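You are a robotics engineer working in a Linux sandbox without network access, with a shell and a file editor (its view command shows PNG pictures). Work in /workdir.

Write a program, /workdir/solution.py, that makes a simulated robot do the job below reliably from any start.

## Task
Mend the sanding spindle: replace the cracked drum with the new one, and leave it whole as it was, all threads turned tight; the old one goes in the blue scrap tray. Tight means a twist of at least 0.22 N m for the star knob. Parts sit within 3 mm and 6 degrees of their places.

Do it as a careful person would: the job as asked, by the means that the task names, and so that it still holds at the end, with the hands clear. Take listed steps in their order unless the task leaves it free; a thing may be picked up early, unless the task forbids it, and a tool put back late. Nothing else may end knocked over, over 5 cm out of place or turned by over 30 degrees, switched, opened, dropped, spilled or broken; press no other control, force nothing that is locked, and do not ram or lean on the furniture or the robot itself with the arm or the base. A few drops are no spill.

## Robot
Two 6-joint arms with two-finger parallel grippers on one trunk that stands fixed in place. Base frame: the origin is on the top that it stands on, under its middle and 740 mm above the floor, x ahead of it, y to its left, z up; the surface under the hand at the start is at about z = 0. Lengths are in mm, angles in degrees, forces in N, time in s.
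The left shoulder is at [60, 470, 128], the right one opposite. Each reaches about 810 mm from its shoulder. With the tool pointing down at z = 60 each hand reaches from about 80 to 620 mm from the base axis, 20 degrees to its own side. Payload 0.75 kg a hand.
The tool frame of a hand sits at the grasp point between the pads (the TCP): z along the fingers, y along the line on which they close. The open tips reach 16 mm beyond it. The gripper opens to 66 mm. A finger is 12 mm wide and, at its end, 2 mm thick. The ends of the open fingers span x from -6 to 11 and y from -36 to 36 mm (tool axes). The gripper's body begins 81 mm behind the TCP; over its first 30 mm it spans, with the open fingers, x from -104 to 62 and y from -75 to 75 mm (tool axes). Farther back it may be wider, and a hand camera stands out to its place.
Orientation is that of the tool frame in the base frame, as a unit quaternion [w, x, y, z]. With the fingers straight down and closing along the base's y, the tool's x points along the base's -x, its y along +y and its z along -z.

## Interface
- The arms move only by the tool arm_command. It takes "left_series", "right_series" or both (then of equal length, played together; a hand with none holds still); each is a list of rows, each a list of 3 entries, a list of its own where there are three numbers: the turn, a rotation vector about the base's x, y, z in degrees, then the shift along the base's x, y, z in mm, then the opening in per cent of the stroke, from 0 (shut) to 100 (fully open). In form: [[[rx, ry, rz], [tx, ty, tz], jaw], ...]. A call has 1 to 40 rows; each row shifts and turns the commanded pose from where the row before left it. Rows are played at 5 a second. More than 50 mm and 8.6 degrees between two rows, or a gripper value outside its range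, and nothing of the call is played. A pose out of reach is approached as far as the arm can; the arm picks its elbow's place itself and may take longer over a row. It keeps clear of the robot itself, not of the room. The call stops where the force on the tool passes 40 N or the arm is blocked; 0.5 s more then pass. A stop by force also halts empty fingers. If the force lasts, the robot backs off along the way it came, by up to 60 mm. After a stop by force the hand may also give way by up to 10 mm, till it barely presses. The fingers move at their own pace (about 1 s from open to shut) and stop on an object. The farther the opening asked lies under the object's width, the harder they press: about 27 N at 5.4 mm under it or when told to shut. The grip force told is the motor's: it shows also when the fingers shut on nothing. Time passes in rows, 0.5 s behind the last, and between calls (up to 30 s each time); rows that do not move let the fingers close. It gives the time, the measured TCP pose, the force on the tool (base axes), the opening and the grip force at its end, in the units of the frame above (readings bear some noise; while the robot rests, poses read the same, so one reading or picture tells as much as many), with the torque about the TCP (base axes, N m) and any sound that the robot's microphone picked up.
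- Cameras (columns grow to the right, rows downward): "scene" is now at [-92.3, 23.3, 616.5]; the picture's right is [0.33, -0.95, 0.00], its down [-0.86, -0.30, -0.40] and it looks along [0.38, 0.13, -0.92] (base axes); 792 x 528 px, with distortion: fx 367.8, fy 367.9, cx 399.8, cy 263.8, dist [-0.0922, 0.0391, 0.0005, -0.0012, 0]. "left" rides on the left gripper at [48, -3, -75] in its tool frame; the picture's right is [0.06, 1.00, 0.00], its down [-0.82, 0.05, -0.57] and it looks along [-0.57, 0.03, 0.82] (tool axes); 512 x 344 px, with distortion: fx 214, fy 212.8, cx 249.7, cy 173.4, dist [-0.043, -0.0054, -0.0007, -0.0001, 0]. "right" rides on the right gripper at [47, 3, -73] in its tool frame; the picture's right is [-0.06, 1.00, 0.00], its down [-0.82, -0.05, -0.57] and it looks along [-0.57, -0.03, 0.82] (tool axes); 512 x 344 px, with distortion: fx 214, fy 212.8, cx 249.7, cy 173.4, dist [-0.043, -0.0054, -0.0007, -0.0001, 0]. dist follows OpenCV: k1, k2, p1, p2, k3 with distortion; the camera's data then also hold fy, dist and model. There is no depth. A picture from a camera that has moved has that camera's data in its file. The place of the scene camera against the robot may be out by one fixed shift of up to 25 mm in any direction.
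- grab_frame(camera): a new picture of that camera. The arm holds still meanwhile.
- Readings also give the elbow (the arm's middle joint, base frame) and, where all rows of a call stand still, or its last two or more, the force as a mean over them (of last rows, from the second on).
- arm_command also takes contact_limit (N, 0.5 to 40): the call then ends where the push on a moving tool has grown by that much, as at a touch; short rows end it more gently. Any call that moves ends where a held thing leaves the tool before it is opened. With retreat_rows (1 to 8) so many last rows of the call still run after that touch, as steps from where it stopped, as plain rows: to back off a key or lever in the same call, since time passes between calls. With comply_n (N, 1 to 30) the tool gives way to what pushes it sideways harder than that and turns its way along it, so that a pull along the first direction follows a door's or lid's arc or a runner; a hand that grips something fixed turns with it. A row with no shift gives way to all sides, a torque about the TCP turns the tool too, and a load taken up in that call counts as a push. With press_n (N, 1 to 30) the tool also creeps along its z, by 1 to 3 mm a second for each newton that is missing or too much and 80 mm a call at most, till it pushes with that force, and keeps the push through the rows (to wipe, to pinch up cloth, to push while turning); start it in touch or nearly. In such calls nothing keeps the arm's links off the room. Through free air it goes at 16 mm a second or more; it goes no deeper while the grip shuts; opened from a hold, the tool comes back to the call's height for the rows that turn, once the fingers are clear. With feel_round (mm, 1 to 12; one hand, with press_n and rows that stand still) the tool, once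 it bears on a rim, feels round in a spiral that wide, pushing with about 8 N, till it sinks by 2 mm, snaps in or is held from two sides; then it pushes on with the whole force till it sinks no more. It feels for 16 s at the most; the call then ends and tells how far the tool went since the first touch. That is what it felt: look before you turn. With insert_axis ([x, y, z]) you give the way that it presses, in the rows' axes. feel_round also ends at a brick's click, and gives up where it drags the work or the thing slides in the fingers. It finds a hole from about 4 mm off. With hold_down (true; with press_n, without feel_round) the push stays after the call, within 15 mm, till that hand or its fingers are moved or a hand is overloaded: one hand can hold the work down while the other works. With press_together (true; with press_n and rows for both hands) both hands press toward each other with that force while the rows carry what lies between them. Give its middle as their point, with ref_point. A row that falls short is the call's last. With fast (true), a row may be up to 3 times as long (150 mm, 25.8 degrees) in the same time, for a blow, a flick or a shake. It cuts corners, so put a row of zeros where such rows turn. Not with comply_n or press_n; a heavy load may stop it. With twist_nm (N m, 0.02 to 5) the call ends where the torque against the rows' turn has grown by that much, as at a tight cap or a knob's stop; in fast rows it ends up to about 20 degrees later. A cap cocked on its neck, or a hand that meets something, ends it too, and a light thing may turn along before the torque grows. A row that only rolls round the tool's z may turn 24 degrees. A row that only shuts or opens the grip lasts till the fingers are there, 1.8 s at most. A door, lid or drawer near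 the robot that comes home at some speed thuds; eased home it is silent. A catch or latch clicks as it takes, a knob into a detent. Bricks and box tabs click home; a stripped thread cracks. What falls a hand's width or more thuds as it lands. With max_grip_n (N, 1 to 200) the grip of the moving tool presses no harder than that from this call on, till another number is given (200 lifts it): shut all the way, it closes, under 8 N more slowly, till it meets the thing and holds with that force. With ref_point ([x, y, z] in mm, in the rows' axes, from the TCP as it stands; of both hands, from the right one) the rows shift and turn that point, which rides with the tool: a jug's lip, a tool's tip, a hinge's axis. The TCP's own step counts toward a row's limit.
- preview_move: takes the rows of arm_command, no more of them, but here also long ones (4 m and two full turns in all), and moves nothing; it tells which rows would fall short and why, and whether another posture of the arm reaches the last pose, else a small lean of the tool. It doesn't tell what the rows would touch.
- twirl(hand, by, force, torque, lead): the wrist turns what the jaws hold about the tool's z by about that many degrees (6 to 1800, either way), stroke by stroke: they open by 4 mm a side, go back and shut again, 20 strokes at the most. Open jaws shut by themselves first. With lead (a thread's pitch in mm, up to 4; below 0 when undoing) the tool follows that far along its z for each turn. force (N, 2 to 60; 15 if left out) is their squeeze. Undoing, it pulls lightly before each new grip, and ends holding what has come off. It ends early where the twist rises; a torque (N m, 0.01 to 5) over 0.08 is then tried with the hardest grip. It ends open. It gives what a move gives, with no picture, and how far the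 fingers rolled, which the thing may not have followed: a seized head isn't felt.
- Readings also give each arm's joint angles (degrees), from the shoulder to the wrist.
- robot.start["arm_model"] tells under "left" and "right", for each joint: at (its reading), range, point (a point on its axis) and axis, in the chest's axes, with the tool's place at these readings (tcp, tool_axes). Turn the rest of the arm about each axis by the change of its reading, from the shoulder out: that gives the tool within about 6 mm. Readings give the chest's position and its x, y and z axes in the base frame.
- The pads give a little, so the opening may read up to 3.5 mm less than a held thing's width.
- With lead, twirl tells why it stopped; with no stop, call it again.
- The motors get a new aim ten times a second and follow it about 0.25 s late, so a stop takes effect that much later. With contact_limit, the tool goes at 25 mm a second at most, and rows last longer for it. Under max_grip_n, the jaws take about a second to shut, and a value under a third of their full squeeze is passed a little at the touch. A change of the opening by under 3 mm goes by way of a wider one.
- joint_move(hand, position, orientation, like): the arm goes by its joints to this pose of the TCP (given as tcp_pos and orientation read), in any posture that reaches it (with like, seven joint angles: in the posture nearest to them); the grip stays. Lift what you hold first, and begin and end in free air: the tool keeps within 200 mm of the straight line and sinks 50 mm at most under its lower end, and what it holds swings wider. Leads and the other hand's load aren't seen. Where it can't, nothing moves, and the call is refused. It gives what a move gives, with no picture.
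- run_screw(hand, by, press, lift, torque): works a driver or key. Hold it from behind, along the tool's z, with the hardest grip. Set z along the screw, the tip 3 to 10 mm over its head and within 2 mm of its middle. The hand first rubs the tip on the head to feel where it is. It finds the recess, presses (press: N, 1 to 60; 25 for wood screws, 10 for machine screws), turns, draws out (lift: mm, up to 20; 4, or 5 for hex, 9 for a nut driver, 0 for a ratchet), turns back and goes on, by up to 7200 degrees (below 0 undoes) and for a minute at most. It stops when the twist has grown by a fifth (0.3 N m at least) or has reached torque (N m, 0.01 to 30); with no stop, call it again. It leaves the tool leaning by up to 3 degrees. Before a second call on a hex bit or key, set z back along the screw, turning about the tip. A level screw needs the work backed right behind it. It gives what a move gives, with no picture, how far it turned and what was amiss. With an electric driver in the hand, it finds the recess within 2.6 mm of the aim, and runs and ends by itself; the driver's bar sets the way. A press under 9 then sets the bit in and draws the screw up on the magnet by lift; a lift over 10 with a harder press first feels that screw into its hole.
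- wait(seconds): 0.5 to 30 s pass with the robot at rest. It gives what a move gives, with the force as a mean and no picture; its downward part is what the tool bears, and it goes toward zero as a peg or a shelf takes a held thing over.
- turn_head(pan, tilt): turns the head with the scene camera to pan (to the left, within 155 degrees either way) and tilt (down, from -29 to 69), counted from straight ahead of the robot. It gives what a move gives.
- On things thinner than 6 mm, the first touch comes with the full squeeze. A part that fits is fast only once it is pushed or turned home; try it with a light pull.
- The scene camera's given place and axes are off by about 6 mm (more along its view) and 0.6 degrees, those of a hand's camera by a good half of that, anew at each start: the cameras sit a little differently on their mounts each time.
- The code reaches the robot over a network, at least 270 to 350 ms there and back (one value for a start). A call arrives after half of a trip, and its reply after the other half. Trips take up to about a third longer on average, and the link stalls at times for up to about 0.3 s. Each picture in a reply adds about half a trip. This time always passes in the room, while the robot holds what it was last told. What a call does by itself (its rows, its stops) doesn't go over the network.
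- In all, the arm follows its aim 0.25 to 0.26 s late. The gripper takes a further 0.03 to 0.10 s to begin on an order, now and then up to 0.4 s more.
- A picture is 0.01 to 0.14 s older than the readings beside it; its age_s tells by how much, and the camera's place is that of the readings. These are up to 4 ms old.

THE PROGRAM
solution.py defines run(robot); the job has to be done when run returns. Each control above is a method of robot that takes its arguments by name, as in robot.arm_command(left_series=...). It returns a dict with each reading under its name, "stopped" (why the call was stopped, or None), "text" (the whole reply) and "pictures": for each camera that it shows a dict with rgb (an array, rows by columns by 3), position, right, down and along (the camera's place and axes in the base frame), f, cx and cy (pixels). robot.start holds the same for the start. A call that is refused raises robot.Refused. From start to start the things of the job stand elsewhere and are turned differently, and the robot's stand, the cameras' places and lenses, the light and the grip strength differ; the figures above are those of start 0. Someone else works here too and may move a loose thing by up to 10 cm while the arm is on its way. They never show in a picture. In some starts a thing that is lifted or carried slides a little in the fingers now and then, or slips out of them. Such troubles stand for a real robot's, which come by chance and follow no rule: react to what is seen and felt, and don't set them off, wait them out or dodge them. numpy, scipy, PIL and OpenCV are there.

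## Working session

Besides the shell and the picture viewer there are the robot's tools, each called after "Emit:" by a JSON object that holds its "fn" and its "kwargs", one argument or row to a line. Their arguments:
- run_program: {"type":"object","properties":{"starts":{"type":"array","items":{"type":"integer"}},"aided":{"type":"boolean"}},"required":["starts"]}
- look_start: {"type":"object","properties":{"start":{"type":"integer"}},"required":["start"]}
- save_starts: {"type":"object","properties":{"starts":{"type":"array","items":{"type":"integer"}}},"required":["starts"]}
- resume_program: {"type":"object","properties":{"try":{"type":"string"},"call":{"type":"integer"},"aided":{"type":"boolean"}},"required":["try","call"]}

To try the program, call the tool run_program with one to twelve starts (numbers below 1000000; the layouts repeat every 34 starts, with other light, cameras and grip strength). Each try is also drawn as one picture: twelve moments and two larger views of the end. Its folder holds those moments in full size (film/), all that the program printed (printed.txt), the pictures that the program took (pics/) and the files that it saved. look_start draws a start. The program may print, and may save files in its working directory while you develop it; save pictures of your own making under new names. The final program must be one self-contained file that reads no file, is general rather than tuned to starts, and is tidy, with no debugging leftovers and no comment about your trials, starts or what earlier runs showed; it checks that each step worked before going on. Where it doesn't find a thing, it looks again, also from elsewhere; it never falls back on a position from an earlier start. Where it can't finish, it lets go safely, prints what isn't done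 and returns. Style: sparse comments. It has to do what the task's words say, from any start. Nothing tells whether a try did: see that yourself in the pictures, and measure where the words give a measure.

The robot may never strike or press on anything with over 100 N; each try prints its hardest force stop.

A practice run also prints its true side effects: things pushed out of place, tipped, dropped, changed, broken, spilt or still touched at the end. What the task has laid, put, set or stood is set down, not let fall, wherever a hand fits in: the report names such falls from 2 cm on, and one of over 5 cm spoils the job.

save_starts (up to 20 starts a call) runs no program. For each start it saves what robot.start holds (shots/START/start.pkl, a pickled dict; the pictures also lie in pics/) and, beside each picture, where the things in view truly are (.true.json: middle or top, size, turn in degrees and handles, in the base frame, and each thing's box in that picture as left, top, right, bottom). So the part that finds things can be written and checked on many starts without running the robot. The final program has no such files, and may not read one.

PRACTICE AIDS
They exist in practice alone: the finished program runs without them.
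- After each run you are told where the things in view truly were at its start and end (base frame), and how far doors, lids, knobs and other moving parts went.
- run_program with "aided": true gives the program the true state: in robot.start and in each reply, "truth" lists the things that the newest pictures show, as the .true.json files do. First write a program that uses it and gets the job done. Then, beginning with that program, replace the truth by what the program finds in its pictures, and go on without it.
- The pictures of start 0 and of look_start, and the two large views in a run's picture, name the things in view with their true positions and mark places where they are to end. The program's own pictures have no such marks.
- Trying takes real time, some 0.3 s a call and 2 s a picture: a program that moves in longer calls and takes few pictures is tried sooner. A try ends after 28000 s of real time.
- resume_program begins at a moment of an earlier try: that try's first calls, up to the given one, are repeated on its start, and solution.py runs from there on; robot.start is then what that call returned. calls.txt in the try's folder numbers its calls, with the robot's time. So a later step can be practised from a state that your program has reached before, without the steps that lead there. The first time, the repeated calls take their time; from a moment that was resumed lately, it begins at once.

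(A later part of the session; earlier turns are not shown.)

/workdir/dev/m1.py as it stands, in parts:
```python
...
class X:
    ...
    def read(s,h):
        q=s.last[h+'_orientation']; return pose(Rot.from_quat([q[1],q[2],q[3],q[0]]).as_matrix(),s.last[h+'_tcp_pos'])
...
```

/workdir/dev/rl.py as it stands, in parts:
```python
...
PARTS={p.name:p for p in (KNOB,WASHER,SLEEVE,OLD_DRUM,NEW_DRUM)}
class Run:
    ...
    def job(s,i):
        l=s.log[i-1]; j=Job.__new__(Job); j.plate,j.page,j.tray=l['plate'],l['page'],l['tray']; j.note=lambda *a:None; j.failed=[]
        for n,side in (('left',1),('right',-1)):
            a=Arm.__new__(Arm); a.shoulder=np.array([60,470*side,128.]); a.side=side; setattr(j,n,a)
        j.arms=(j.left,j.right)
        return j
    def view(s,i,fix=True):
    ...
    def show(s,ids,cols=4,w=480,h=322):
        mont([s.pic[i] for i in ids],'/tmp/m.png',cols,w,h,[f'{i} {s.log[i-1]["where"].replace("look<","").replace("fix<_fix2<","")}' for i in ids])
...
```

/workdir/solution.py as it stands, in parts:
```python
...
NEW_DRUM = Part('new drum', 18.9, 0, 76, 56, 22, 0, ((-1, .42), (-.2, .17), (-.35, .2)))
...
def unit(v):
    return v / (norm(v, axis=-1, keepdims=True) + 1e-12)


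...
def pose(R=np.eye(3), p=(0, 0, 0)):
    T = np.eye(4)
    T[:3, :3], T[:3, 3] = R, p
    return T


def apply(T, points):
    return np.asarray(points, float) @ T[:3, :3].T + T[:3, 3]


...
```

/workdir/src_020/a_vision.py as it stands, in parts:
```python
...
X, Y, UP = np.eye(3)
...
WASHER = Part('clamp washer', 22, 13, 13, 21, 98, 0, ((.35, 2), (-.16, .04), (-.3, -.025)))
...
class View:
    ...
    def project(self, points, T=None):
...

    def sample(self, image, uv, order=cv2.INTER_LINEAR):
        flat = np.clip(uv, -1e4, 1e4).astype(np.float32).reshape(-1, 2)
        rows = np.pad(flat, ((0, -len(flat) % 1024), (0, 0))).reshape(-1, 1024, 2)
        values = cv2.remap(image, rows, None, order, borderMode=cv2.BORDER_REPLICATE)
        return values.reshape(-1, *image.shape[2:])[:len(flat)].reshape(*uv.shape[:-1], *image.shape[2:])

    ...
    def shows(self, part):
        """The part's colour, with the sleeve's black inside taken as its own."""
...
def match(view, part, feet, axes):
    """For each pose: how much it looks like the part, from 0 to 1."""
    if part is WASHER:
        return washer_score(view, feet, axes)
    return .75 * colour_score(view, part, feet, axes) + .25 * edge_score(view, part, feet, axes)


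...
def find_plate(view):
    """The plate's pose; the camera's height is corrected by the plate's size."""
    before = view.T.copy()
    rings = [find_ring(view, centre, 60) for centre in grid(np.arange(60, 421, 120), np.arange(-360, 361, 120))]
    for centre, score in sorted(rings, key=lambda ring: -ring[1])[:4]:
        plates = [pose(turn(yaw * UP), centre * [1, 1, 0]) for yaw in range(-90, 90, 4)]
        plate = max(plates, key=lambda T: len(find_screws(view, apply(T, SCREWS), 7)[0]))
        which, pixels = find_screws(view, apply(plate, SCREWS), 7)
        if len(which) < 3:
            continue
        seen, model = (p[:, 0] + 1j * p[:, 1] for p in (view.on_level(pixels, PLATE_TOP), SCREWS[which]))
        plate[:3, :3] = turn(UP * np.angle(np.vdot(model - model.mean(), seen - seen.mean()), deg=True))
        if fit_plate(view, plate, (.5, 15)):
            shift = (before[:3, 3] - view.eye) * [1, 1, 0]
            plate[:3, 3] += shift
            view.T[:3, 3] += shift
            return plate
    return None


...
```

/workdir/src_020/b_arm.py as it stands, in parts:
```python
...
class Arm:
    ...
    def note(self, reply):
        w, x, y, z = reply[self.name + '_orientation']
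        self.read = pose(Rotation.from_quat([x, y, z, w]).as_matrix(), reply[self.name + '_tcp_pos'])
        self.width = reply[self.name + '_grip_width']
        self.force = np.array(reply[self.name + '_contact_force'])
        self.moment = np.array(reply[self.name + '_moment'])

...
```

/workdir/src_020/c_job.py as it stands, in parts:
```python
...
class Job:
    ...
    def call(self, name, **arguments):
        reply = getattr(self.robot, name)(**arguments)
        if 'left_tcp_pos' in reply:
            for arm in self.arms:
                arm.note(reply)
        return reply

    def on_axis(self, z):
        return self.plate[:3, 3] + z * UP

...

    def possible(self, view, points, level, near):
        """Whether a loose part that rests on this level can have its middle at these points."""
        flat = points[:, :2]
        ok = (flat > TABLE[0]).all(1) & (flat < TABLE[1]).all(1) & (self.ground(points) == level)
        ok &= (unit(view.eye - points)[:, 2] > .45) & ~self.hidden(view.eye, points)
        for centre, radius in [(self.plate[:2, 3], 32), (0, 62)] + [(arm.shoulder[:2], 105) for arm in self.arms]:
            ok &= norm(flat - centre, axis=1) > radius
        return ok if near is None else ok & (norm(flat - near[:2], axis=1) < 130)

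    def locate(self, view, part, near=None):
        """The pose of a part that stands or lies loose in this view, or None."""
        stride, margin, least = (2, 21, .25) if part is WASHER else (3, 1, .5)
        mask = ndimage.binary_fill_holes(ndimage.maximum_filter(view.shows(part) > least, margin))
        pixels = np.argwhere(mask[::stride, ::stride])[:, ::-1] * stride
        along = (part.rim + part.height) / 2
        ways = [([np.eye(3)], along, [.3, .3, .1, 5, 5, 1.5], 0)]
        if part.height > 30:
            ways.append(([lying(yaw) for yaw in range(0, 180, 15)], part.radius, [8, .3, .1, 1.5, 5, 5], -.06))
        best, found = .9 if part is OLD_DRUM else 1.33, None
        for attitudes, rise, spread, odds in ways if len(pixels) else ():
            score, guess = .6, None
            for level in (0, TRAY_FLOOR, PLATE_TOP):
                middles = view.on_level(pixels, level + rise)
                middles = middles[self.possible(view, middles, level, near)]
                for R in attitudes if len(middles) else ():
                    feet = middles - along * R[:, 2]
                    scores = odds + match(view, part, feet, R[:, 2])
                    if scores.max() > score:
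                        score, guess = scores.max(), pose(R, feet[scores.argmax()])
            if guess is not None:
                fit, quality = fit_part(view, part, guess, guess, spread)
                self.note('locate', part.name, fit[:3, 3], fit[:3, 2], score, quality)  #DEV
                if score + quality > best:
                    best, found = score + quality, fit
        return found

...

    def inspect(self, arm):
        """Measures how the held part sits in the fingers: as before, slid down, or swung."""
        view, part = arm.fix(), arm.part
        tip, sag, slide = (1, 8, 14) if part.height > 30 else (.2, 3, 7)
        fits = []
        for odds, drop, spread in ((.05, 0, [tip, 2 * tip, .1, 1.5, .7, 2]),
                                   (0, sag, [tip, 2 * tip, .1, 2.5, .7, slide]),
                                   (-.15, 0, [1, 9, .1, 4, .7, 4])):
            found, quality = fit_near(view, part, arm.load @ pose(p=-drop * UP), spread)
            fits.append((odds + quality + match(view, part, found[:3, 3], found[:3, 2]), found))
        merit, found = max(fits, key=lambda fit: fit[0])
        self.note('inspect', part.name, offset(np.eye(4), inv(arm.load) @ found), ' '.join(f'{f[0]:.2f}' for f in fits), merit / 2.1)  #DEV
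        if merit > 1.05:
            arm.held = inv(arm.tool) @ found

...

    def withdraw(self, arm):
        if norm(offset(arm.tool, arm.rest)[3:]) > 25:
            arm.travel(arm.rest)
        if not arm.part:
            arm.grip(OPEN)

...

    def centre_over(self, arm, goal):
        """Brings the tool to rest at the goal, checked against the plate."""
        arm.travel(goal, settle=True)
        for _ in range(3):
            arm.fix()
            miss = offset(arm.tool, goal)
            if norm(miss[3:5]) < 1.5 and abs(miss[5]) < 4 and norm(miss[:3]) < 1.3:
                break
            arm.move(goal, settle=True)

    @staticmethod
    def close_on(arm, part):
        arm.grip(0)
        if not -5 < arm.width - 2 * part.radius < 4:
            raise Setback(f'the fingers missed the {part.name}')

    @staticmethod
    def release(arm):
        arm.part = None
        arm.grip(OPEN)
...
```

```bash
cd /workdir && cat src/b_arm.py; cat build.sh; cat src/x_exp.py; cat src/z_dev.py
```

```text
OPEN = 100.
CRUISE = 200.
BEARS = 15.
REACH, WRIST = 592., 200.
FINGERS = np.array([[4 + x * (8 + .2 * d), y * (36 + .45 * d), 16 - d]
                    for d in (0, 12, 25, 45, 70) for x in (-1, 1) for y in (-1, 1)])
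HAND = np.r_[grid(np.linspace(-104, 62, 8), np.linspace(-75, 75, 7), [-81, -111]),
             grid([40, 68], [-20, 0, 20], [-64, -90])]


class Unfinished(Exception):
    """The job cannot go on."""


class Setback(Exception):
    """A step failed and may be tried again."""


def tool_at(point, yaw, lean=0.):
    """The tool pointing down, turned about the vertical and leaning about its closing axis."""
    return pose(turn(yaw * UP) @ DOWN @ turn(lean * Y), point)


def overhead(T):
    """The pose over T at the cruising height; a hand that slants much is righted."""
    righting = turn(swing(T[:3, 2], -UP) * (T[2, 2] > -.8))
    return pose(righting @ T[:3, :3], [*T[:2, 3], max(CRUISE, T[2, 3])])


class Arm:
    """One arm. Poses are in the frame fixed by the plate; error leads there from the readings."""

    def __init__(self, job, name):
        start = job.robot.start
        self.job, self.name = job, name
        self.side = 1 if name == 'left' else -1
        self.shoulder = np.add(start['chest position'], start['arm_model'][name]['point'][1])
        self.rest = tool_at([200, 330 * self.side, 290], 0)
        self.note(start)
        self.aim, self.error, self.jaw = self.read.copy(), np.zeros(6), OPEN
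        self.given_mount = inv(self.read) @ View(start['pictures'][name]).given
        self.mount, self.white, self.fixed = self.given_mount, None, False
        self.part = self.held = self.span = None

    def note(self, reply):
        w, x, y, z = reply[self.name + '_orientation']
        self.read = pose(Rotation.from_quat([x, y, z, w]).as_matrix(), reply[self.name + '_tcp_pos'])
        self.width = reply[self.name + '_grip_width']
        self.force = np.array(reply[self.name + '_contact_force'])
        self.moment = np.array(reply[self.name + '_moment'])

    @property
    def tool(self):
        return nudge(self.read, self.error)

    @property
    def load(self):
        return self.tool @ self.held

    def azimuth(self, point):
        dx, dy = (point - self.shoulder)[:2]
        return np.degrees(np.arctan2(dy, dx))

    def split(self, T):
        """Position, tilt and yaw, with the yaw unwrapped the way the wrist rolls."""
        tilt, azimuth = swing(-UP, T[:3, 2]), self.azimuth(T[:3, 3])
        yaw = rotvec(turn(tilt).T @ T[:3, :3] @ DOWN)[2]
        return np.r_[T[:3, 3], tilt[:2], azimuth + wrap(yaw - azimuth)]

    def stretch(self, T):
        """How far the wrist would be from the shoulder; endless where the joints cannot take the pose."""
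        wrist = apply(T, -WRIST * UP) - self.shoulder
        roll = wrap(self.split(T)[5] - self.azimuth(wrist + self.shoulder))
        return norm(wrist) if norm(wrist[:2]) > 120 and abs(roll) < 162 else np.inf

    def rows(self, goals, step):
        rows, here = [], self.aim
        for goal in goals:
            goal = pose(turn(self.error[:3]).T @ goal[:3, :3], goal[:3, 3] - self.error[3:])
            a, b = self.split(here), self.split(goal)
            count = int(max(1, np.ceil(1.3 * max(norm((b - a)[:3]) / step, norm((b - a)[3:]) / 8.2))))
            t = np.arange(1, count + 1) / count
            for x in a + np.outer(t - .25 * np.sin(2 * np.pi * t) / (2 * np.pi), b - a):
                there = pose(turn([*x[3:5], 0]) @ turn(x[5] * UP) @ DOWN, x[:3])
                rows.append(offset(here, there))
                here = there
        return rows

    def series(self, rows):
        return {self.name + '_series': [[row[:3].tolist(), row[3:].tolist(), self.jaw] for row in rows]}

    def play(self, rows, **options):
        """Plays the rows and tells whether they were stopped."""
        stopped = None
        for first in range(0, len(rows), 40):
            reply = self.job.call('arm_command', **self.series(rows[first:first + 40]), **options)
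            stopped = reply['stopped'] or 'out of reach' in reply['text']
            for row in rows[first:first + 40]:
                self.aim = nudge(self.aim, row)
            if stopped or 'press_n' in options:
                self.aim = self.read.copy()
            if self.part and stopped:
                self.job.call('wait', seconds=.8)
            if self.part and self.width < self.span - 3.5:
                part, self.part = self.part, None
                self.job.places[part] = None
                raise Setback(f'the {part.name} slipped out of the fingers')
            if stopped:
                break
        return bool(stopped)

    def can_pass(self, *goals):
        rows = self.rows(goals, 100)
        return len(rows) <= 40 and 'fall short' not in self.job.call('preview_move', **self.series(rows))['text']

    def move(self, *goals, step=35, settle=False, **options):
        """settle adds a dying spiral, which shakes the joints' friction out."""
        rows = self.rows(goals, step)
        if settle:
            phase, size = np.arange(16) * np.pi / 2, np.linspace(5.5, .3, 16)[:, None]
            spiral = size * np.c_[np.cos(phase), np.sin(phase), 1.2 * np.cos(phase + 1)]
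            rows += list(np.c_[np.zeros((17, 3)), np.diff(spiral, axis=0, prepend=0, append=0)])
        stopped = self.play(rows, **options)
        if settle:
            self.aim = self.read.copy()
        return stopped

    def shift(self, by, step=8, **options):
        count = int(max(1, np.ceil(norm(by) / step)))
        return self.play([np.r_[0, 0, 0, by / count]] * count, **options)

    def roll(self, angle, rise=0., rate=23, **options):
        """Rolls the wrist, anticlockwise from above."""
        count = int(max(1, np.ceil(abs(angle) / rate)))
        return self.play([np.r_[-self.aim[:3, 2] * angle, 0, 0, rise] / count] * count, **options)

    def grip(self, jaw):
        if jaw != self.jaw:
            self.jaw = float(jaw)
            self.play([np.zeros(6)])

    def take(self, part, place):
        """Notes that the fingers have shut on the part, which centres it; its top is the end nearer the hand."""
        held = inv(self.tool) @ place
        if held[2, 2] > 0:
            held = held @ pose(DOWN, part.height * UP)
        z = unit(held[:3, 2] * [1, 0, 1])
        self.part, self.span = part, self.width
        self.held = pose(np.c_[np.cross(Y, z), Y, z], held[:3, 3] * [1, 0, 1])

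    def lower(self, goal, beyond=0.):
        """Steers down to the goal, or to the touch up to beyond under it, and tells how far over it it ends.

        Each go begins blind, as the joints' friction reads like a touch while it builds up."""
        blind, start = True, self.tool[2, 3]
        for _ in range(24):
            miss = offset(self.tool, goal)
            if beyond - miss[5] < 1.2:
                break
            blind = blind and -miss[5] > 3
            drop = min(13, 3 - miss[5]) if blind else min(18, beyond - miss[5])
            count = int(np.ceil(drop / 4.5))
            step = np.r_[.7 * miss[:2], 0, .7 * miss[3:5], -drop] / count
            limit = {} if blind else dict(contact_limit=float(np.clip(BEARS - self.force[2], 3, 6)))
            blind = self.play([step] * count, **limit)
            if self.force[2] > BEARS:
                self.shift(6 * UP)
                break
            if blind:
                if self.tool[2, 3] < goal[2, 3] + 3 or start - self.tool[2, 3] < 2.5:
                    break
                start = self.tool[2, 3]
        return self.tool[2, 3] - goal[2, 3]

    def rise(self, z):
        """Goes straight up to at least z."""
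        for _ in range(3):
            if self.tool[2, 3] >= z or self.shift((z - self.tool[2, 3] + 12) * UP, 12):
                break
        if self.tool[2, 3] < z - 4:
            raise Setback(f'the {self.name} hand was held back')

    def route(self, goal):
        """Up to the cruising height, across, and down. Near the trunk the hand keeps its attitude."""
        start = self.tool
        ends = overhead(start), overhead(goal)
        change = self.split(start) - self.split(goal)
        if norm(change[:2]) < 25 and norm(change[3:5]) < 8 and abs(change[5]) < 20:
            return [goal]
        hubs = [pose(T[:3, :3], [170, 190 * self.side, CRUISE]) for T in ends if norm(T[:2, 3]) < 160]
        return [ends[0], *hubs, ends[1], goal]

    def travel(self, goal, settle=False):
        if self.move(*self.route(goal), settle=settle) or norm(offset(self.tool, goal)[3:]) > 22:
            self.aim = self.read.copy()
            raise Setback(f'the {self.name} arm was held up on its way')

    def look(self):
        view = View(self.job.call('grab_frame', camera=self.name)['pictures'][self.name])
        self.read = view.given @ inv(self.given_mount)
        view.T, view.white = self.tool @ self.mount, self.white
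        return view

    def calibrate(self):
        """Finds how the camera sits on the hand, and the table's colour in it."""
        best = 0
        for yaw in (0, 35, 70):
            self.move(tool_at(self.rest[:3, 3], -yaw * self.side))
            view = self.look()
            mount, quality = fit_mount(view, self.given_mount)
            if quality > best:
                best, self.mount, self.white = quality, mount, view.table_colour()
            if best > .85:
                break

    def fix(self):
        """Looks, and corrects the error of the readings by the plate if that is in view."""
        view = self.look()
        view.on_plate = fit_plate(view, self.job.plate, (.5, 3) if self.fixed else (4, 25))
        if view.on_plate:
            self.error, self.fixed = offset(self.read, view.T @ inv(self.mount)), True
        return view
#!/bin/bash
cd /workdir
if [ "$1" = final ]; then cat src/a_vision.py src/b_arm.py src/c_job.py | grep -v '#DEV' > solution.py
else cat src/a_vision.py src/b_arm.py src/c_job.py src/z_dev.py $@ > solution.py; fi
python3 -m py_compile solution.py && wc -l solution.py
# dev only: lets go of a part in mid-carry to exercise the recovery
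_plain = _run
def _run(robot):
    rng = np.random.default_rng(int(abs(np.array(robot.start['pictures']['scene']['position']) @ [1000, 7919, 31]) * 10) + 1)
    parts = [SLEEVE, OLD_DRUM, NEW_DRUM, KNOB, KNOB, KNOB, KNOB, WASHER]
    plan = {}
    for k in rng.choice(len(parts), 2, replace=False):
        plan[parts[k]] = int(rng.integers(1, 3)) if parts[k] in (KNOB, SLEEVE, WASHER) else 1
    TRACE.append('PLAN ' + str({p.name: n for p, n in plan.items()}))
    count = {}
    travel, series, take = Arm.travel, Arm.series, Arm.take
    def _take(self, part, place):
        take(self, part, place); count[part] = count.get(part, 0) + 1
    def _travel(self, goal, settle=False):
        self.drop = self.part is not None and plan.get(self.part) == count.get(self.part)
        if self.drop: del plan[self.part]
        try: travel(self, goal, settle)
        finally: self.drop = False
    def _series(self, rows):
        s = series(self, rows)
        if getattr(self, 'drop', False):
            r = s[self.name + '_series']; k = int(rng.uniform(0, .8) * len(r)); self.drop = False
            TRACE.append(f'        DROP {self.part.name} at row {k} of {len(r)}')
            for row in r[k:k + 3]: row[2] = min(100., (self.width + 8) / .66)
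            r += [[[0, 0, 0], [0, 0, 0], 0.]] * min(3, 40 - len(r))
        return s
    Arm.travel, Arm.series, Arm.take = _travel, _series, _take
    _plain(robot)


import pickle, sys, traceback
np.set_printoptions(precision=1, suppress=True, linewidth=250, floatmode='fixed')
LOG, TRACE, TRUTH = [], [], {}
def _fmt(a):
    return f'{a:.2f}' if isinstance(a, (float, np.floating)) else str(a)
def _note(self, *a): TRACE.append('        ' + ' '.join(map(_fmt, a)))
Job.note = _note
Job.peek = lambda self, arm: arm.look()
_call = Job.call
def _logged(self, name, **k):
    o = _call(self, name, **k)
    where = '<'.join([f.name for f in traceback.extract_stack()[-2::-1] if f.name not in ('play', 'run', 'work', '_run', 'step', 'deliver', 'look', '_fix2') and f.name[0] not in '<_'][:3])
    keep = dict(o)
    if 'pictures' in keep: keep['pictures'] = {c: {a: b for a, b in p.items() if a != 'rgb'} | dict(rgb=cv2.imencode('.png', np.ascontiguousarray(p['rgb']))[1] if KEEP else None) for c, p in o['pictures'].items()}
    LOG.append(dict(name=name, k=k, o=keep, where=where, stack=[p.name for p in self.stack], places={p.name: T for p, T in self.places.items()}, knob=self.knob_height, plate=self.plate, page=self.page, tray=self.tray, arms={a.name: dict(tool=a.tool, error=a.error, mount=a.mount, given=a.given_mount, white=a.white, held=a.held, aim=a.aim, jaw=a.jaw, span=a.span, fixed=a.fixed, shoulder=a.shoulder, part=a.part and a.part.name) for a in (self.left, self.right)}))
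    line = f'{len(LOG):3d} {where}'
    extra = [l for l in o['text'].split('\n') if not l.startswith(('left_', 'right_', 'chest', 'head', 'time_s', 'taken', 'left joints', 'right joints'))]
    if name == 'arm_command' or name == 'wait':
        for a in (self.left, self.right):
            if a.name + '_series' in k or name == 'wait' and a.part:
                t = a.split(a.tool); t[:2] -= (0, 0) if self.plate is None else self.plate[:2, 3]
                line += f' t{o["time_s"]:.0f} {a.name[0]} {t} F{a.force} M{a.moment * 10} w{a.width}'
        line += ' ' + ' '.join(f'{a}={b}' for a, b in k.items() if 'series' not in a)
    elif name == 'grab_frame':
        for t in o.get('truth', []):
            if t['name'] in [p.name for p in (KNOB, WASHER, SLEEVE, OLD_DRUM, NEW_DRUM)]:
                s = (*t['centre'], t['tilt'], t['yaw'])
                if TRUTH.get(t['name']) != s: TRUTH[t['name']] = s; line += f' |{t["name"][:7]} ' + ','.join(f'{x:.0f}' for x in s)
    TRACE.append(line + ' ' + ' '.join(extra)[:200].replace('the force on the tool changed by as much as was asked; the commanded pose now lies on the row\'s line, as far along as the tool got', 'TOUCH').replace('; the commanded pose is now the measured one', ''))
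    return o
Job.call = _logged
_fix = Arm.fix
def _fix2(self):
    v = _fix(self); TRACE[-1] += f' fix {self.error}' if v.on_plate else ' nofix'; return v
Arm.fix = _fix2
KEEP = False
_run = run
def run(robot):
    try: _run(robot)
    except BaseException: print(traceback.format_exc()[-900:]); TRACE.append(traceback.format_exc())
    finally:
        open('trace.txt', 'w').write('\n'.join(TRACE)); pickle.dump(LOG, open('log.pkl', 'wb'))
```

```bash
cd /workdir && ls runs/020_start55 && grep -n -B14 -A14 "SETBACK" runs/020_start55/printed.txt | cut -c1-170
```

```text
calls.txt
film
film.png
log.pkl
pics
printed.txt
solution.py
trace.txt
```

```bash
cd /workdir && grep -n -B16 -A22 "SETBACK" runs/020_start55/trace.txt | cut -c1-200; cat dev/rl.py
```

```text
154-141 move<travel<set_down t289 l [-59.9 267.5 118.6   4.8  13.3 -20.1] F[ 0.0 -2.1  2.7] M[ 2.0  0.0 -0.7] w36.8  
155-142 fix<inspect<set_down |cracked 119,198,100,1,175  nofix
156-        inspect cracked drum [ 0.0  0.6  0.0 -0.1 -0.0 -0.6] 1.86 1.81 1.68 0.89
157-143 move<set_down<scrap t291 l [-59.7 268.5 104.6   4.4  13.0 -20.0] F[ 0.4 -0.6  3.6] M[2.0 1.4 0.5] w36.8  
158-144 lower<set_down<scrap t292 l [-58.8 268.4  91.1   4.4  11.6 -19.8] F[ 1.1 -2.3  4.3] M[ 1.9  1.8 -0.2] w36.8  
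159-145 lower<set_down<scrap t294 l [-59.4 269.2  74.1   4.2  11.2 -19.7] F[ 0.9 -2.2  3.5] M[1.8 1.7 0.3] w36.8 contact_limit=6.0 
160-146 lower<set_down<scrap t296 l [-58.7 269.5  60.1   4.4  11.0 -19.7] F[ 0.6 -2.7 -2.0] M[-1.9 -1.1  0.3] w36.8 contact_limit=6.0 stopped in row 4 (left hand): TOUCH
161-147 lower<set_down<scrap t298 l [-60.5 271.2  60.6   4.9  11.3 -19.6] F[-0.3  1.1 -1.4] M[-2.3 -0.6 -0.1] w36.8 seconds=0.8 
162-148 grip<release<set_down t299 l [-60.8 270.7  60.4   4.8  11.3 -19.6] F[ 1.1 -2.5  1.8] M[ 2.6  0.0 -0.9] w65.6  
163-149 shift<rise<set_down t301 l [-61.5 272.2 125.8   5.9  11.8 -19.5] F[ 0.9 -0.1 -6.9] M[-2.3  0.3  0.5] w65.6  
164-150 fix<set_down<scrap |cracked 120,203,42,0,175  nofix
165-        locate cracked drum [107.5 213.5   2.1] [-0.0  0.0  1.0] 0.95 0.57
166-151 move<travel<withdraw t305 l [ 28.2 385.8 286.3   0.6   1.2  -0.5] F[-0.2 -0.6 -6.4] M[-2.3 -1.0 -0.1] w65.6  
167-152 can_pass<choose<assign every row is in reach
168-153 move<travel<pick t312 r [-167.7  -19.8  172.5   34.5   -6.6   80.1] F[-0.4  0.3  4.7] M[-2.2  0.1 -1.2] w65.6  
169-154 fix<pick  fix [-1.3 -4.6  6.1 -7.5 10.9  0.7]
170:        SETBACK the new drum is no longer where it was
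171-155 move<travel<overlook t317 r [-19.8 -64.4 195.4  -0.2  -0.4  30.0] F[-3.6 -8.2 -3.7] M[ 1.7 -1.3  0.3] w65.6  
172-156 fix<overlook<search  fix [-1.1 -2.9  6.3 -8.2 11.1 -3.1]
173-        on_spindle new drum 0.01
174-157 move<travel<withdraw t321 r [  29.2 -269.9  283.3   -0.8    0.4   -0.1] F[-0.7  0.3 -6.5] M[ 2.2 -0.7  0.0] w65.6  
175-158 scene<search 
176-159 scene<search 
177-        locate new drum [  0.7 -82.1   0.4] [0.0 0.0 1.0] 0.87 1.00
178-        locate star knob [ 111.3 -215.7   -0.3] [-0.0  0.0  1.0] 0.90 0.81
179-        locate clamp washer [ 12.1 -92.2  -0.9] [ 0.0 -0.0  1.0] 1.00 0.97
180-        locate sanding sleeve [ 171.0 -274.6   -0.9] [-0.0  0.0  1.0] 0.96 1.00
181-        locate sanding sleeve [ 203.5 -308.9   21.8] [-0.7  0.7  0.0] 0.72 0.60
182-        locate cracked drum [111.8 218.1  -0.4] [-0.0 -0.0  1.0] 0.69 0.46
183-160 can_pass<choose<assign every row is in reach
184-161 move<travel<pick t330 r [-167.4  -27.3  169.4   26.0   21.7  -50.1] F[-0.7  0.9  4.2] M[-1.9 -0.6  1.1] w65.6  
185-162 fix<pick  fix [ 0.1 -3.8  6.0 -5.0 11.6 -2.9]
186-        locate new drum [  1.2 -81.1   3.5] [ 0.0 -0.0  1.0] 0.98 1.00
187-        locate star knob [ 112.9 -217.4    0.4] [-0.0 -0.0  1.0] 0.97 0.92
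188-        locate clamp washer [  39.8 -170.7    2.0] [-0.0  0.0  1.0] 0.97 1.00
189-163 move<travel<pick t336 r [-168.7  -27.9  102.9   25.5   21.8  -50.0] F[-0.4  0.5 -1.8] M[ 1.3  0.0 -1.2] w65.6  
190-164 fix<pick  nofix
191-        locate new drum [  4.2 -79.1   3.0] [-0.0 -0.0  1.0] 0.98 1.00
192-165 move<pick t341 r [-164.5  -22.0  109.7   27.1   22.3  -50.1] F[-0.2  0.4  0.6] M[-1.4  0.0  1.8] w65.6  
import sys,pickle,glob,json,os
sys.path.insert(0,'/workdir/dev')
import numpy as np, cv2
from mont import mont
src=''.join(open('/workdir/src/'+f).read() for f in ('a_vision.py','b_arm.py','c_job.py'))
exec(src,globals())
np.set_printoptions(precision=1, suppress=True, linewidth=200,floatmode='fixed')
PARTS={p.name:p for p in (KNOB,WASHER,SLEEVE,OLD_DRUM,NEW_DRUM)}
class Run:
    def __init__(s,d):
        s.d=d if os.path.isdir(d) else glob.glob(f'/workdir/runs/{d}')[0]; s.log=pickle.load(open(s.d+'/log.pkl','rb'))
        pics=sorted(f for f in glob.glob(s.d+'/pics/*.png') if not os.path.basename(f).startswith('000_'))
        s.grabs=[i+1 for i,l in enumerate(s.log) if l['name']=='grab_frame']; s.pic=dict(zip(s.grabs[::-1],pics[::-1]))
    def job(s,i):
        l=s.log[i-1]; j=Job.__new__(Job); j.plate,j.page,j.tray=l['plate'],l['page'],l['tray']; j.note=lambda *a:None; j.failed=[]
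        for n,side in (('left',1),('right',-1)):
            a=Arm.__new__(Arm); a.shoulder=np.array([60,470*side,128.]); a.side=side; setattr(j,n,a)
        j.arms=(j.left,j.right)
        return j
    def view(s,i,fix=True):
        l=s.log[i-1]; c=l['k']['camera']; p=dict(l['o']['pictures'][c]); p['rgb']=cv2.imread(s.pic[i])[...,::-1]; v=View(p)
        if c=='scene':
            v.white=v.table_colour()
            if l['plate'] is not None and fix: fit_plate(v,l['plate'],(.5,15))
        else:
            a=(s.log[i] if i<len(s.log) else l)['arms'][c]; v.white=a['white']; v.tool=nudge(v.given@inv(a['given']),a['error']); v.T=v.tool@a['mount']; v.arm=l['arms'][c]
        v.truth={t['name']:t for t in l['o'].get('truth',[])}
        return v
    def show(s,ids,cols=4,w=480,h=322):
        mont([s.pic[i] for i in ids],'/tmp/m.png',cols,w,h,[f'{i} {s.log[i-1]["where"].replace("look<","").replace("fix<_fix2<","")}' for i in ids])
def crop(v,uv,e=(),S=3,half=None):
    c=uv.mean(0).astype(int); half=half or int(abs(uv-c).max()*1.3)+4; S=max(1,int(200/half)+1)
    im=np.pad(v.rgb,((400,400),(400,400),(0,0)))[c[1]+400-half:c[1]+400+half,c[0]+400-half:c[0]+400+half]
    im=cv2.resize(im,None,fx=S,fy=S,interpolation=cv2.INTER_CUBIC).clip(0,255).astype(np.uint8)
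    for p in uv: cv2.circle(im,tuple(((p-c+half+.5)*S).astype(int).tolist()),1,(0,0,255),-1)
    for p in e: cv2.circle(im,tuple(((p-c+half+.5)*S).astype(int).tolist()),1,(0,255,0),-1)
    return im
```

```bash
cd /workdir && grep -n "clamp w\|new dru" runs/020_start55/trace.txt | cut -c1-220 | head -40; python3 -c "
import sys; sys.path.insert(0,'dev')
from rl import *
r=Run('020_start55'); r.show([154,159,162,164],cols=2,w=640,h=430)
"
```

```text
2:  2 calibrate |new dru 11,-93,38,0,139 |sanding 180,-70,61,0,-90 |clamp w 180,-70,105,0,-90 |star kn 180,-70,123,0,-90 
9:        locate new drum [  0.7 -82.1   0.4] [ 0.0 -0.0  1.0] 0.87 1.00
85: 81 fix<inspect |clamp w 180,-72,160,2,-90 |cracked 180,-70,60,0,-90  fix [-1.1 -1.5  6.3 -3.9 11.5 -3.5]
86:        inspect clamp washer [ 0.0  0.1 -0.0  0.7 -0.2  0.4] 1.37 1.32 1.13 0.65
89: 84 fix<inspect<set_down |clamp w 49,-179,59,2,71  nofix
90:        inspect clamp washer [-0.0  0.3  0.0  0.9 -0.1 -0.8] 1.48 1.42 1.25 0.71
98: 92 fix<set_down<park |clamp w 50,-181,7,0,72  nofix
99:        locate clamp washer [  40.2 -167.6   -0.7] [-0.0 -0.0  1.0] 0.98 0.98
127:        locate new drum [-43.4 -79.7  19.4] [ 0.8  0.6 -0.0] 0.65 0.54
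170:        SETBACK the new drum is no longer where it was
173:        on_spindle new drum 0.01
177:        locate new drum [  0.7 -82.1   0.4] [0.0 0.0 1.0] 0.87 1.00
179:        locate clamp washer [ 12.1 -92.2  -0.9] [ 0.0 -0.0  1.0] 1.00 0.97
186:        locate new drum [  1.2 -81.1   3.5] [ 0.0 -0.0  1.0] 0.98 1.00
188:        locate clamp washer [  39.8 -170.7    2.0] [-0.0  0.0  1.0] 0.97 1.00
191:        locate new drum [  4.2 -79.1   3.0] [-0.0 -0.0  1.0] 0.98 1.00
199:172 fix<inspect |new dru 10,-99,64,1,140  nofix
200:        inspect new drum [-0.0  0.6  0.0  0.5 -0.0 -0.3] 1.47 1.39 1.25 0.70
203:175 fix<inspect<set_down |new dru 255,-383,87,4,90  nofix
204:        inspect new drum [  0.2 -10.7   0.0  13.4   0.3   3.0] 1.50 1.47 1.66 0.79
212:183 fix<set_down<park |new dru 253,-373,38,0,90  nofix
213:        locate new drum [ 252.5 -355.6    0.1] [-0.0 -0.0  1.0] 0.91 0.92
217:        locate new drum [ 252.9 -348.4    2.6] [-0.0 -0.0  1.0] 0.97 0.86
220:        locate new drum [ 249.6 -351.6    0.8] [-0.0 -0.0  1.0] 0.94 0.74
228:196 fix<inspect |new dru 247,-375,68,1,90  nofix
229:        inspect new drum [ 1.9  1.8 -0.0  3.1  1.6 -2.6] 1.26 1.21 1.08 0.60
232:199 fix<inspect<present |new dru 181,-72,201,4,-142  fix [-0.7 -2.6  6.0 -8.2 10.4 -3.1]
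233:        inspect new drum [ 0.0  0.6 -0.0  0.0  0.0 -0.5] 1.60 1.55 1.40 0.76
235:201 fix<inspect<present |new dru 184,-68,171,3,-141  fix [-1.1 -2.2  6.2 -6.5 11.5 -2.6]
236:        inspect new drum [ 0.0  0.2 -0.0  0.0 -0.0 -0.1] 1.62 1.57 1.42 0.77
239:203 fix<inspect<present |new dru 182,-70,176,1,-141  fix [-1.2 -2.0  6.1 -5.0 11.4 -2.6]
240:        inspect new drum [-0.0  0.1 -0.0 -0.0 -0.0 -0.0] 1.59 1.54 1.39 0.76
243:205 fix<inspect<present |new dru 179,-69,177,0,-141  fix [-1.3 -1.9  6.1 -4.9 11.9 -2.5]
244:        inspect new drum [-0.0 -0.3 -0.0  0.1 -0.0  0.1] 1.60 1.56 1.41 0.76
247:207 fix<inspect<present |new dru 181,-71,175,0,-142  fix [-1.3 -1.8  6.1 -4.5 11.9 -2.6]
248:        inspect new drum [-0.0  0.3 -0.0 -0.1 -0.0 -0.1] 1.64 1.60 1.45 0.78
251:209 fix<inspect<present |new dru 179,-70,176,0,-142  fix [-1.3 -1.8  6.1 -4.4 11.4 -2.2]
252:        inspect new drum [-0.0 -0.1  0.0  0.1 -0.1 -0.0] 1.59 1.54 1.39 0.76
264:219 put_on |new dru 180,-70,60,0,-140 
269:        on_spindle new drum 0.83
```

View /tmp/m.png

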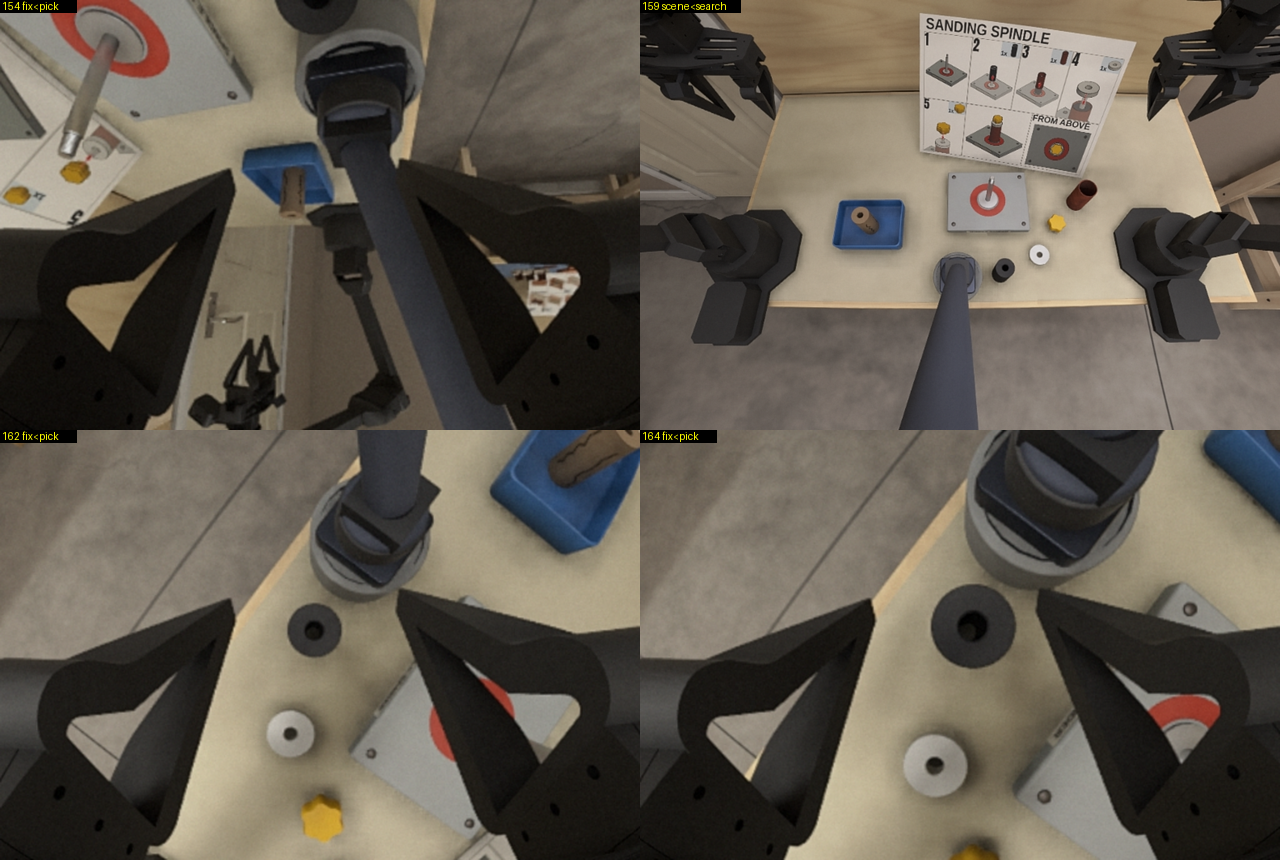

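```bash
cd /workdir && python3 -c "
import sys; sys.path.insert(0,'dev')
from rl import *
r=Run('020_start55'); j=r.job(159); j.note=print; v=r.view(159)
print(r.log[158]['places']['clamp washer'][:3,3], v.white, v.eye)
print({k:t['centre'] for k,t in v.truth.items()})
T=j.locate(v,WASHER,r.log[158]['places']['clamp washer'][:3,3])
for p in ([12.1,-92.2,0],[40.2,-167.6,0],[39,-170,0]):
    f=np.array([p],float); print(p, match(v,WASHER,f,UP), v.project(f+13*UP), v.sample(v.rgb,v.project(f+[14,0,13])), v.sample(v.shows(WASHER),v.project(f+[14,0,13])))
"; sed -n 175,182p runs/020_start55/trace.txt | cut -c1-200
```

```text
[  40.2 -167.6   -0.7] [170.7 159.7 142.5] [-92.0  -0.0 599.5]
158 scene<search 
159 scene<search 
        locate new drum [  0.7 -82.1   0.4] [0.0 0.0 1.0] 0.87 1.00
        locate star knob [ 111.3 -215.7   -0.3] [-0.0  0.0  1.0] 0.90 0.81
        locate clamp washer [ 12.1 -92.2  -0.9] [ 0.0 -0.0  1.0] 1.00 0.97
        locate sanding sleeve [ 171.0 -274.6   -0.9] [-0.0  0.0  1.0] 0.96 1.00
        locate sanding sleeve [ 203.5 -308.9   21.8] [-0.7  0.7  0.0] 0.72 0.60
        locate cracked drum [111.8 218.1  -0.4] [-0.0 -0.0  1.0] 0.69 0.46Traceback (most recent call last):
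  File "<string>", line 6, in <module>
    print({k:t['centre'] for k,t in v.truth.items()})
             ~^^^^^^^^^^
KeyError: 'centre'
```

```bash
cd /workdir && python3 -c "
import sys; sys.path.insert(0,'dev')
from rl import *
r=Run('020_start55'); j=r.job(159); j.note=print; v=r.view(159)
T=j.locate(v,WASHER,r.log[158]['places']['clamp washer'][:3,3])
for p in ([12.1,-92.2,0],[40.2,-167.6,0],[39,-170,0]):
    f=np.array([p],float); print(p, match(v,WASHER,f,UP), v.project(f+13*UP), v.sample(v.rgb,v.project(f+[14,0,13])), v.sample(v.shows(WASHER),v.project(f+[14,0,13])))
c=v.project([20,-130,13]).astype(int)
im=v.rgb[c[1]-50:c[1]+50,c[0]-60:c[0]+60].astype(np.uint8)
w=(v.shows(WASHER)[c[1]-50:c[1]+50,c[0]-60:c[0]+60,None]*255).astype(np.uint8).repeat(3,2)
cv2.imwrite('/tmp/m.png',cv2.resize(np.hstack([im[...,::-1],w]),None,fx=4,fy=4,interpolation=cv2.INTER_CUBIC))
"
```

```text
locate clamp washer [ 12.1 -92.2  -0.9] [ 0.0 -0.0  1.0] 0.9985339 0.96875
[12.1, -92.2, 0] [1.0] [[451.6 328.3]] [[67.0 64.0 65.0]] [1.0]
[40.2, -167.6, 0] [1.0] [[492.6 312.3]] [[218.8 215.9 215.7]] [1.0]
[39, -170, 0] [1.0] [[493.9 312.9]] [[218.8 215.9 215.7]] [1.0]
```

View /tmp/m.png

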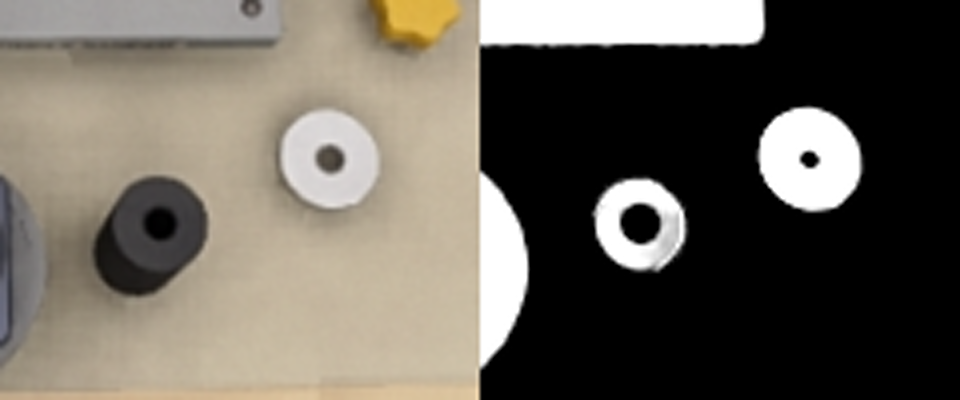

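```bash
cd /workdir && python3 - <<'E'
p='src/c_job.py'; s=open(p).read()
s=s.replace('''    def possible(self, view, points, level, near):
        """Whether a loose part that rests on this level can have its middle at these points."""
''','''    def possible(self, view, part, points, level, near):
        """Whether the loose part, resting on this level, can have its middle at these points."""
''')
s=s.replace('''            ok &= norm(flat - centre, axis=1) > radius
        return ok''','''            ok &= norm(flat - centre, axis=1) > radius
        drum = pose(p=self.on_axis(NEW_DRUM.seat)) if NEW_DRUM in self.stack else self.places.get(NEW_DRUM)
        if part is WASHER and drum is not None:
            # The new drum's top looks like the washer.
            ok &= norm(np.cross(unit(points - view.eye), apply(drum, NEW_DRUM.height * UP) - view.eye), axis=1) > 12
        return ok''')
s=s.replace("self.possible(view, middles, level, near)","self.possible(view, part, middles, level, near)")
s=s.replace("arm.note(reply)","arm.take_readings(reply)")
open(p,'w').write(s)
p='src/b_arm.py'; s=open(p).read()
s=s.replace("self.note(start)","self.take_readings(start)").replace("def note(self, reply)","def take_readings(self, reply)")
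open(p,'w').write(s)
p='dev/rl.py'; s=open(p).read()
s=s.replace("j.failed=[]\n","j.failed=[]; j.stack=[PARTS[n] for n in l['stack']]; j.places={PARTS[n]:T for n,T in l['places'].items()}\n")
open(p,'w').write(s)
E
python3 -c "
import sys; sys.path.insert(0,'dev')
from rl import *
r=Run('020_start55'); j=r.job(159); j.note=print; v=r.view(159)
j.places[NEW_DRUM]=j.locate(v,NEW_DRUM)
T=j.locate(v,WASHER,r.log[158]['places']['clamp washer'][:3,3])
T=j.locate(v,WASHER)
"
./build.sh final; grep -n "DEV\|\.note(\|peek\|dbg\|truth\|open(\|print(" solution.py; awk 'length>120{print FILENAME": "FNR": "length}' solution.py
python3 - <<'E'
import ast,re,collections
s=open('/workdir/solution.py').read(); t=ast.parse(s)
words=collections.Counter(re.findall(r'[A-Za-z_]\w*',s))
defs=set()
for n in ast.walk(t):
    if isinstance(n,(ast.FunctionDef,ast.ClassDef)): defs.add(n.name)
    if isinstance(n,ast.Name) and isinstance(n.ctx,ast.Store): defs.add(n.id)
    if isinstance(n,ast.Attribute) and isinstance(n.ctx,ast.Store): defs.add(n.attr)
print('once:',[d for d in defs if words[d]<2])
for f in ast.walk(t):
    if isinstance(f,ast.FunctionDef):
        st={n.id for n in ast.walk(f) if isinstance(n,ast.Name) and isinstance(n.ctx,ast.Store)}|{a.arg for a in f.args.args}
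        ld={n.id for n in ast.walk(f) if isinstance(n,ast.Name) and isinstance(n.ctx,ast.Load)}
        u=st-ld-{'_'}
        if u: print(f.name,u)
E
```

```text
locate new drum [  0.7 -82.1   0.4] [0.0 0.0 1.0] 0.8659191 1.0
locate clamp washer [  40.4 -170.2    0.0] [-0.0 -0.0  1.0] 0.99384356 1.0
locate clamp washer [  40.4 -170.2    0.0] [-0.0 -0.0  1.0] 0.99384356 1.0
1290 solution.py
1254:                print(f'Setback: {setback}.')
1285:        print(f'Done: new drum fitted, cracked drum in the tray, star knob tightened to {job.twist:.2f} N m.')
1290:        print(f'Stopped, as {reason}. Not done: {"; ".join(job.undone())}.')
once: []
find_plate {'score'}
sample {'self'}
inspect {'self'}
withdraw {'self'}
centre_over {'self'}
```

```bash
cd /workdir && python3 - <<'E'
p='src/a_vision.py'; s=open(p).read()
s=s.replace("for centre, score in sorted(rings","for centre, _ in sorted(rings")
s=s.replace("    def sample(self, image, uv, order=cv2.INTER_LINEAR):","    @staticmethod\n    def sample(image, uv, order=cv2.INTER_LINEAR):")
open(p,'w').write(s)
p='src/c_job.py'; s=open(p).read()
s=s.replace("    def inspect(self, arm):","    @staticmethod\n    def inspect(arm):").replace("self.note('inspect'","arm.job.note('inspect'")
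s=s.replace("    def withdraw(self, arm):","    @staticmethod\n    def withdraw(arm):")
s=s.replace("    def centre_over(self, arm, goal):","    @staticmethod\n    def centre_over(arm, goal):")
open(p,'w').write(s)
E
./build.sh final; cp solution.py dev/final_021.py
```

```text
1294 solution.py
```

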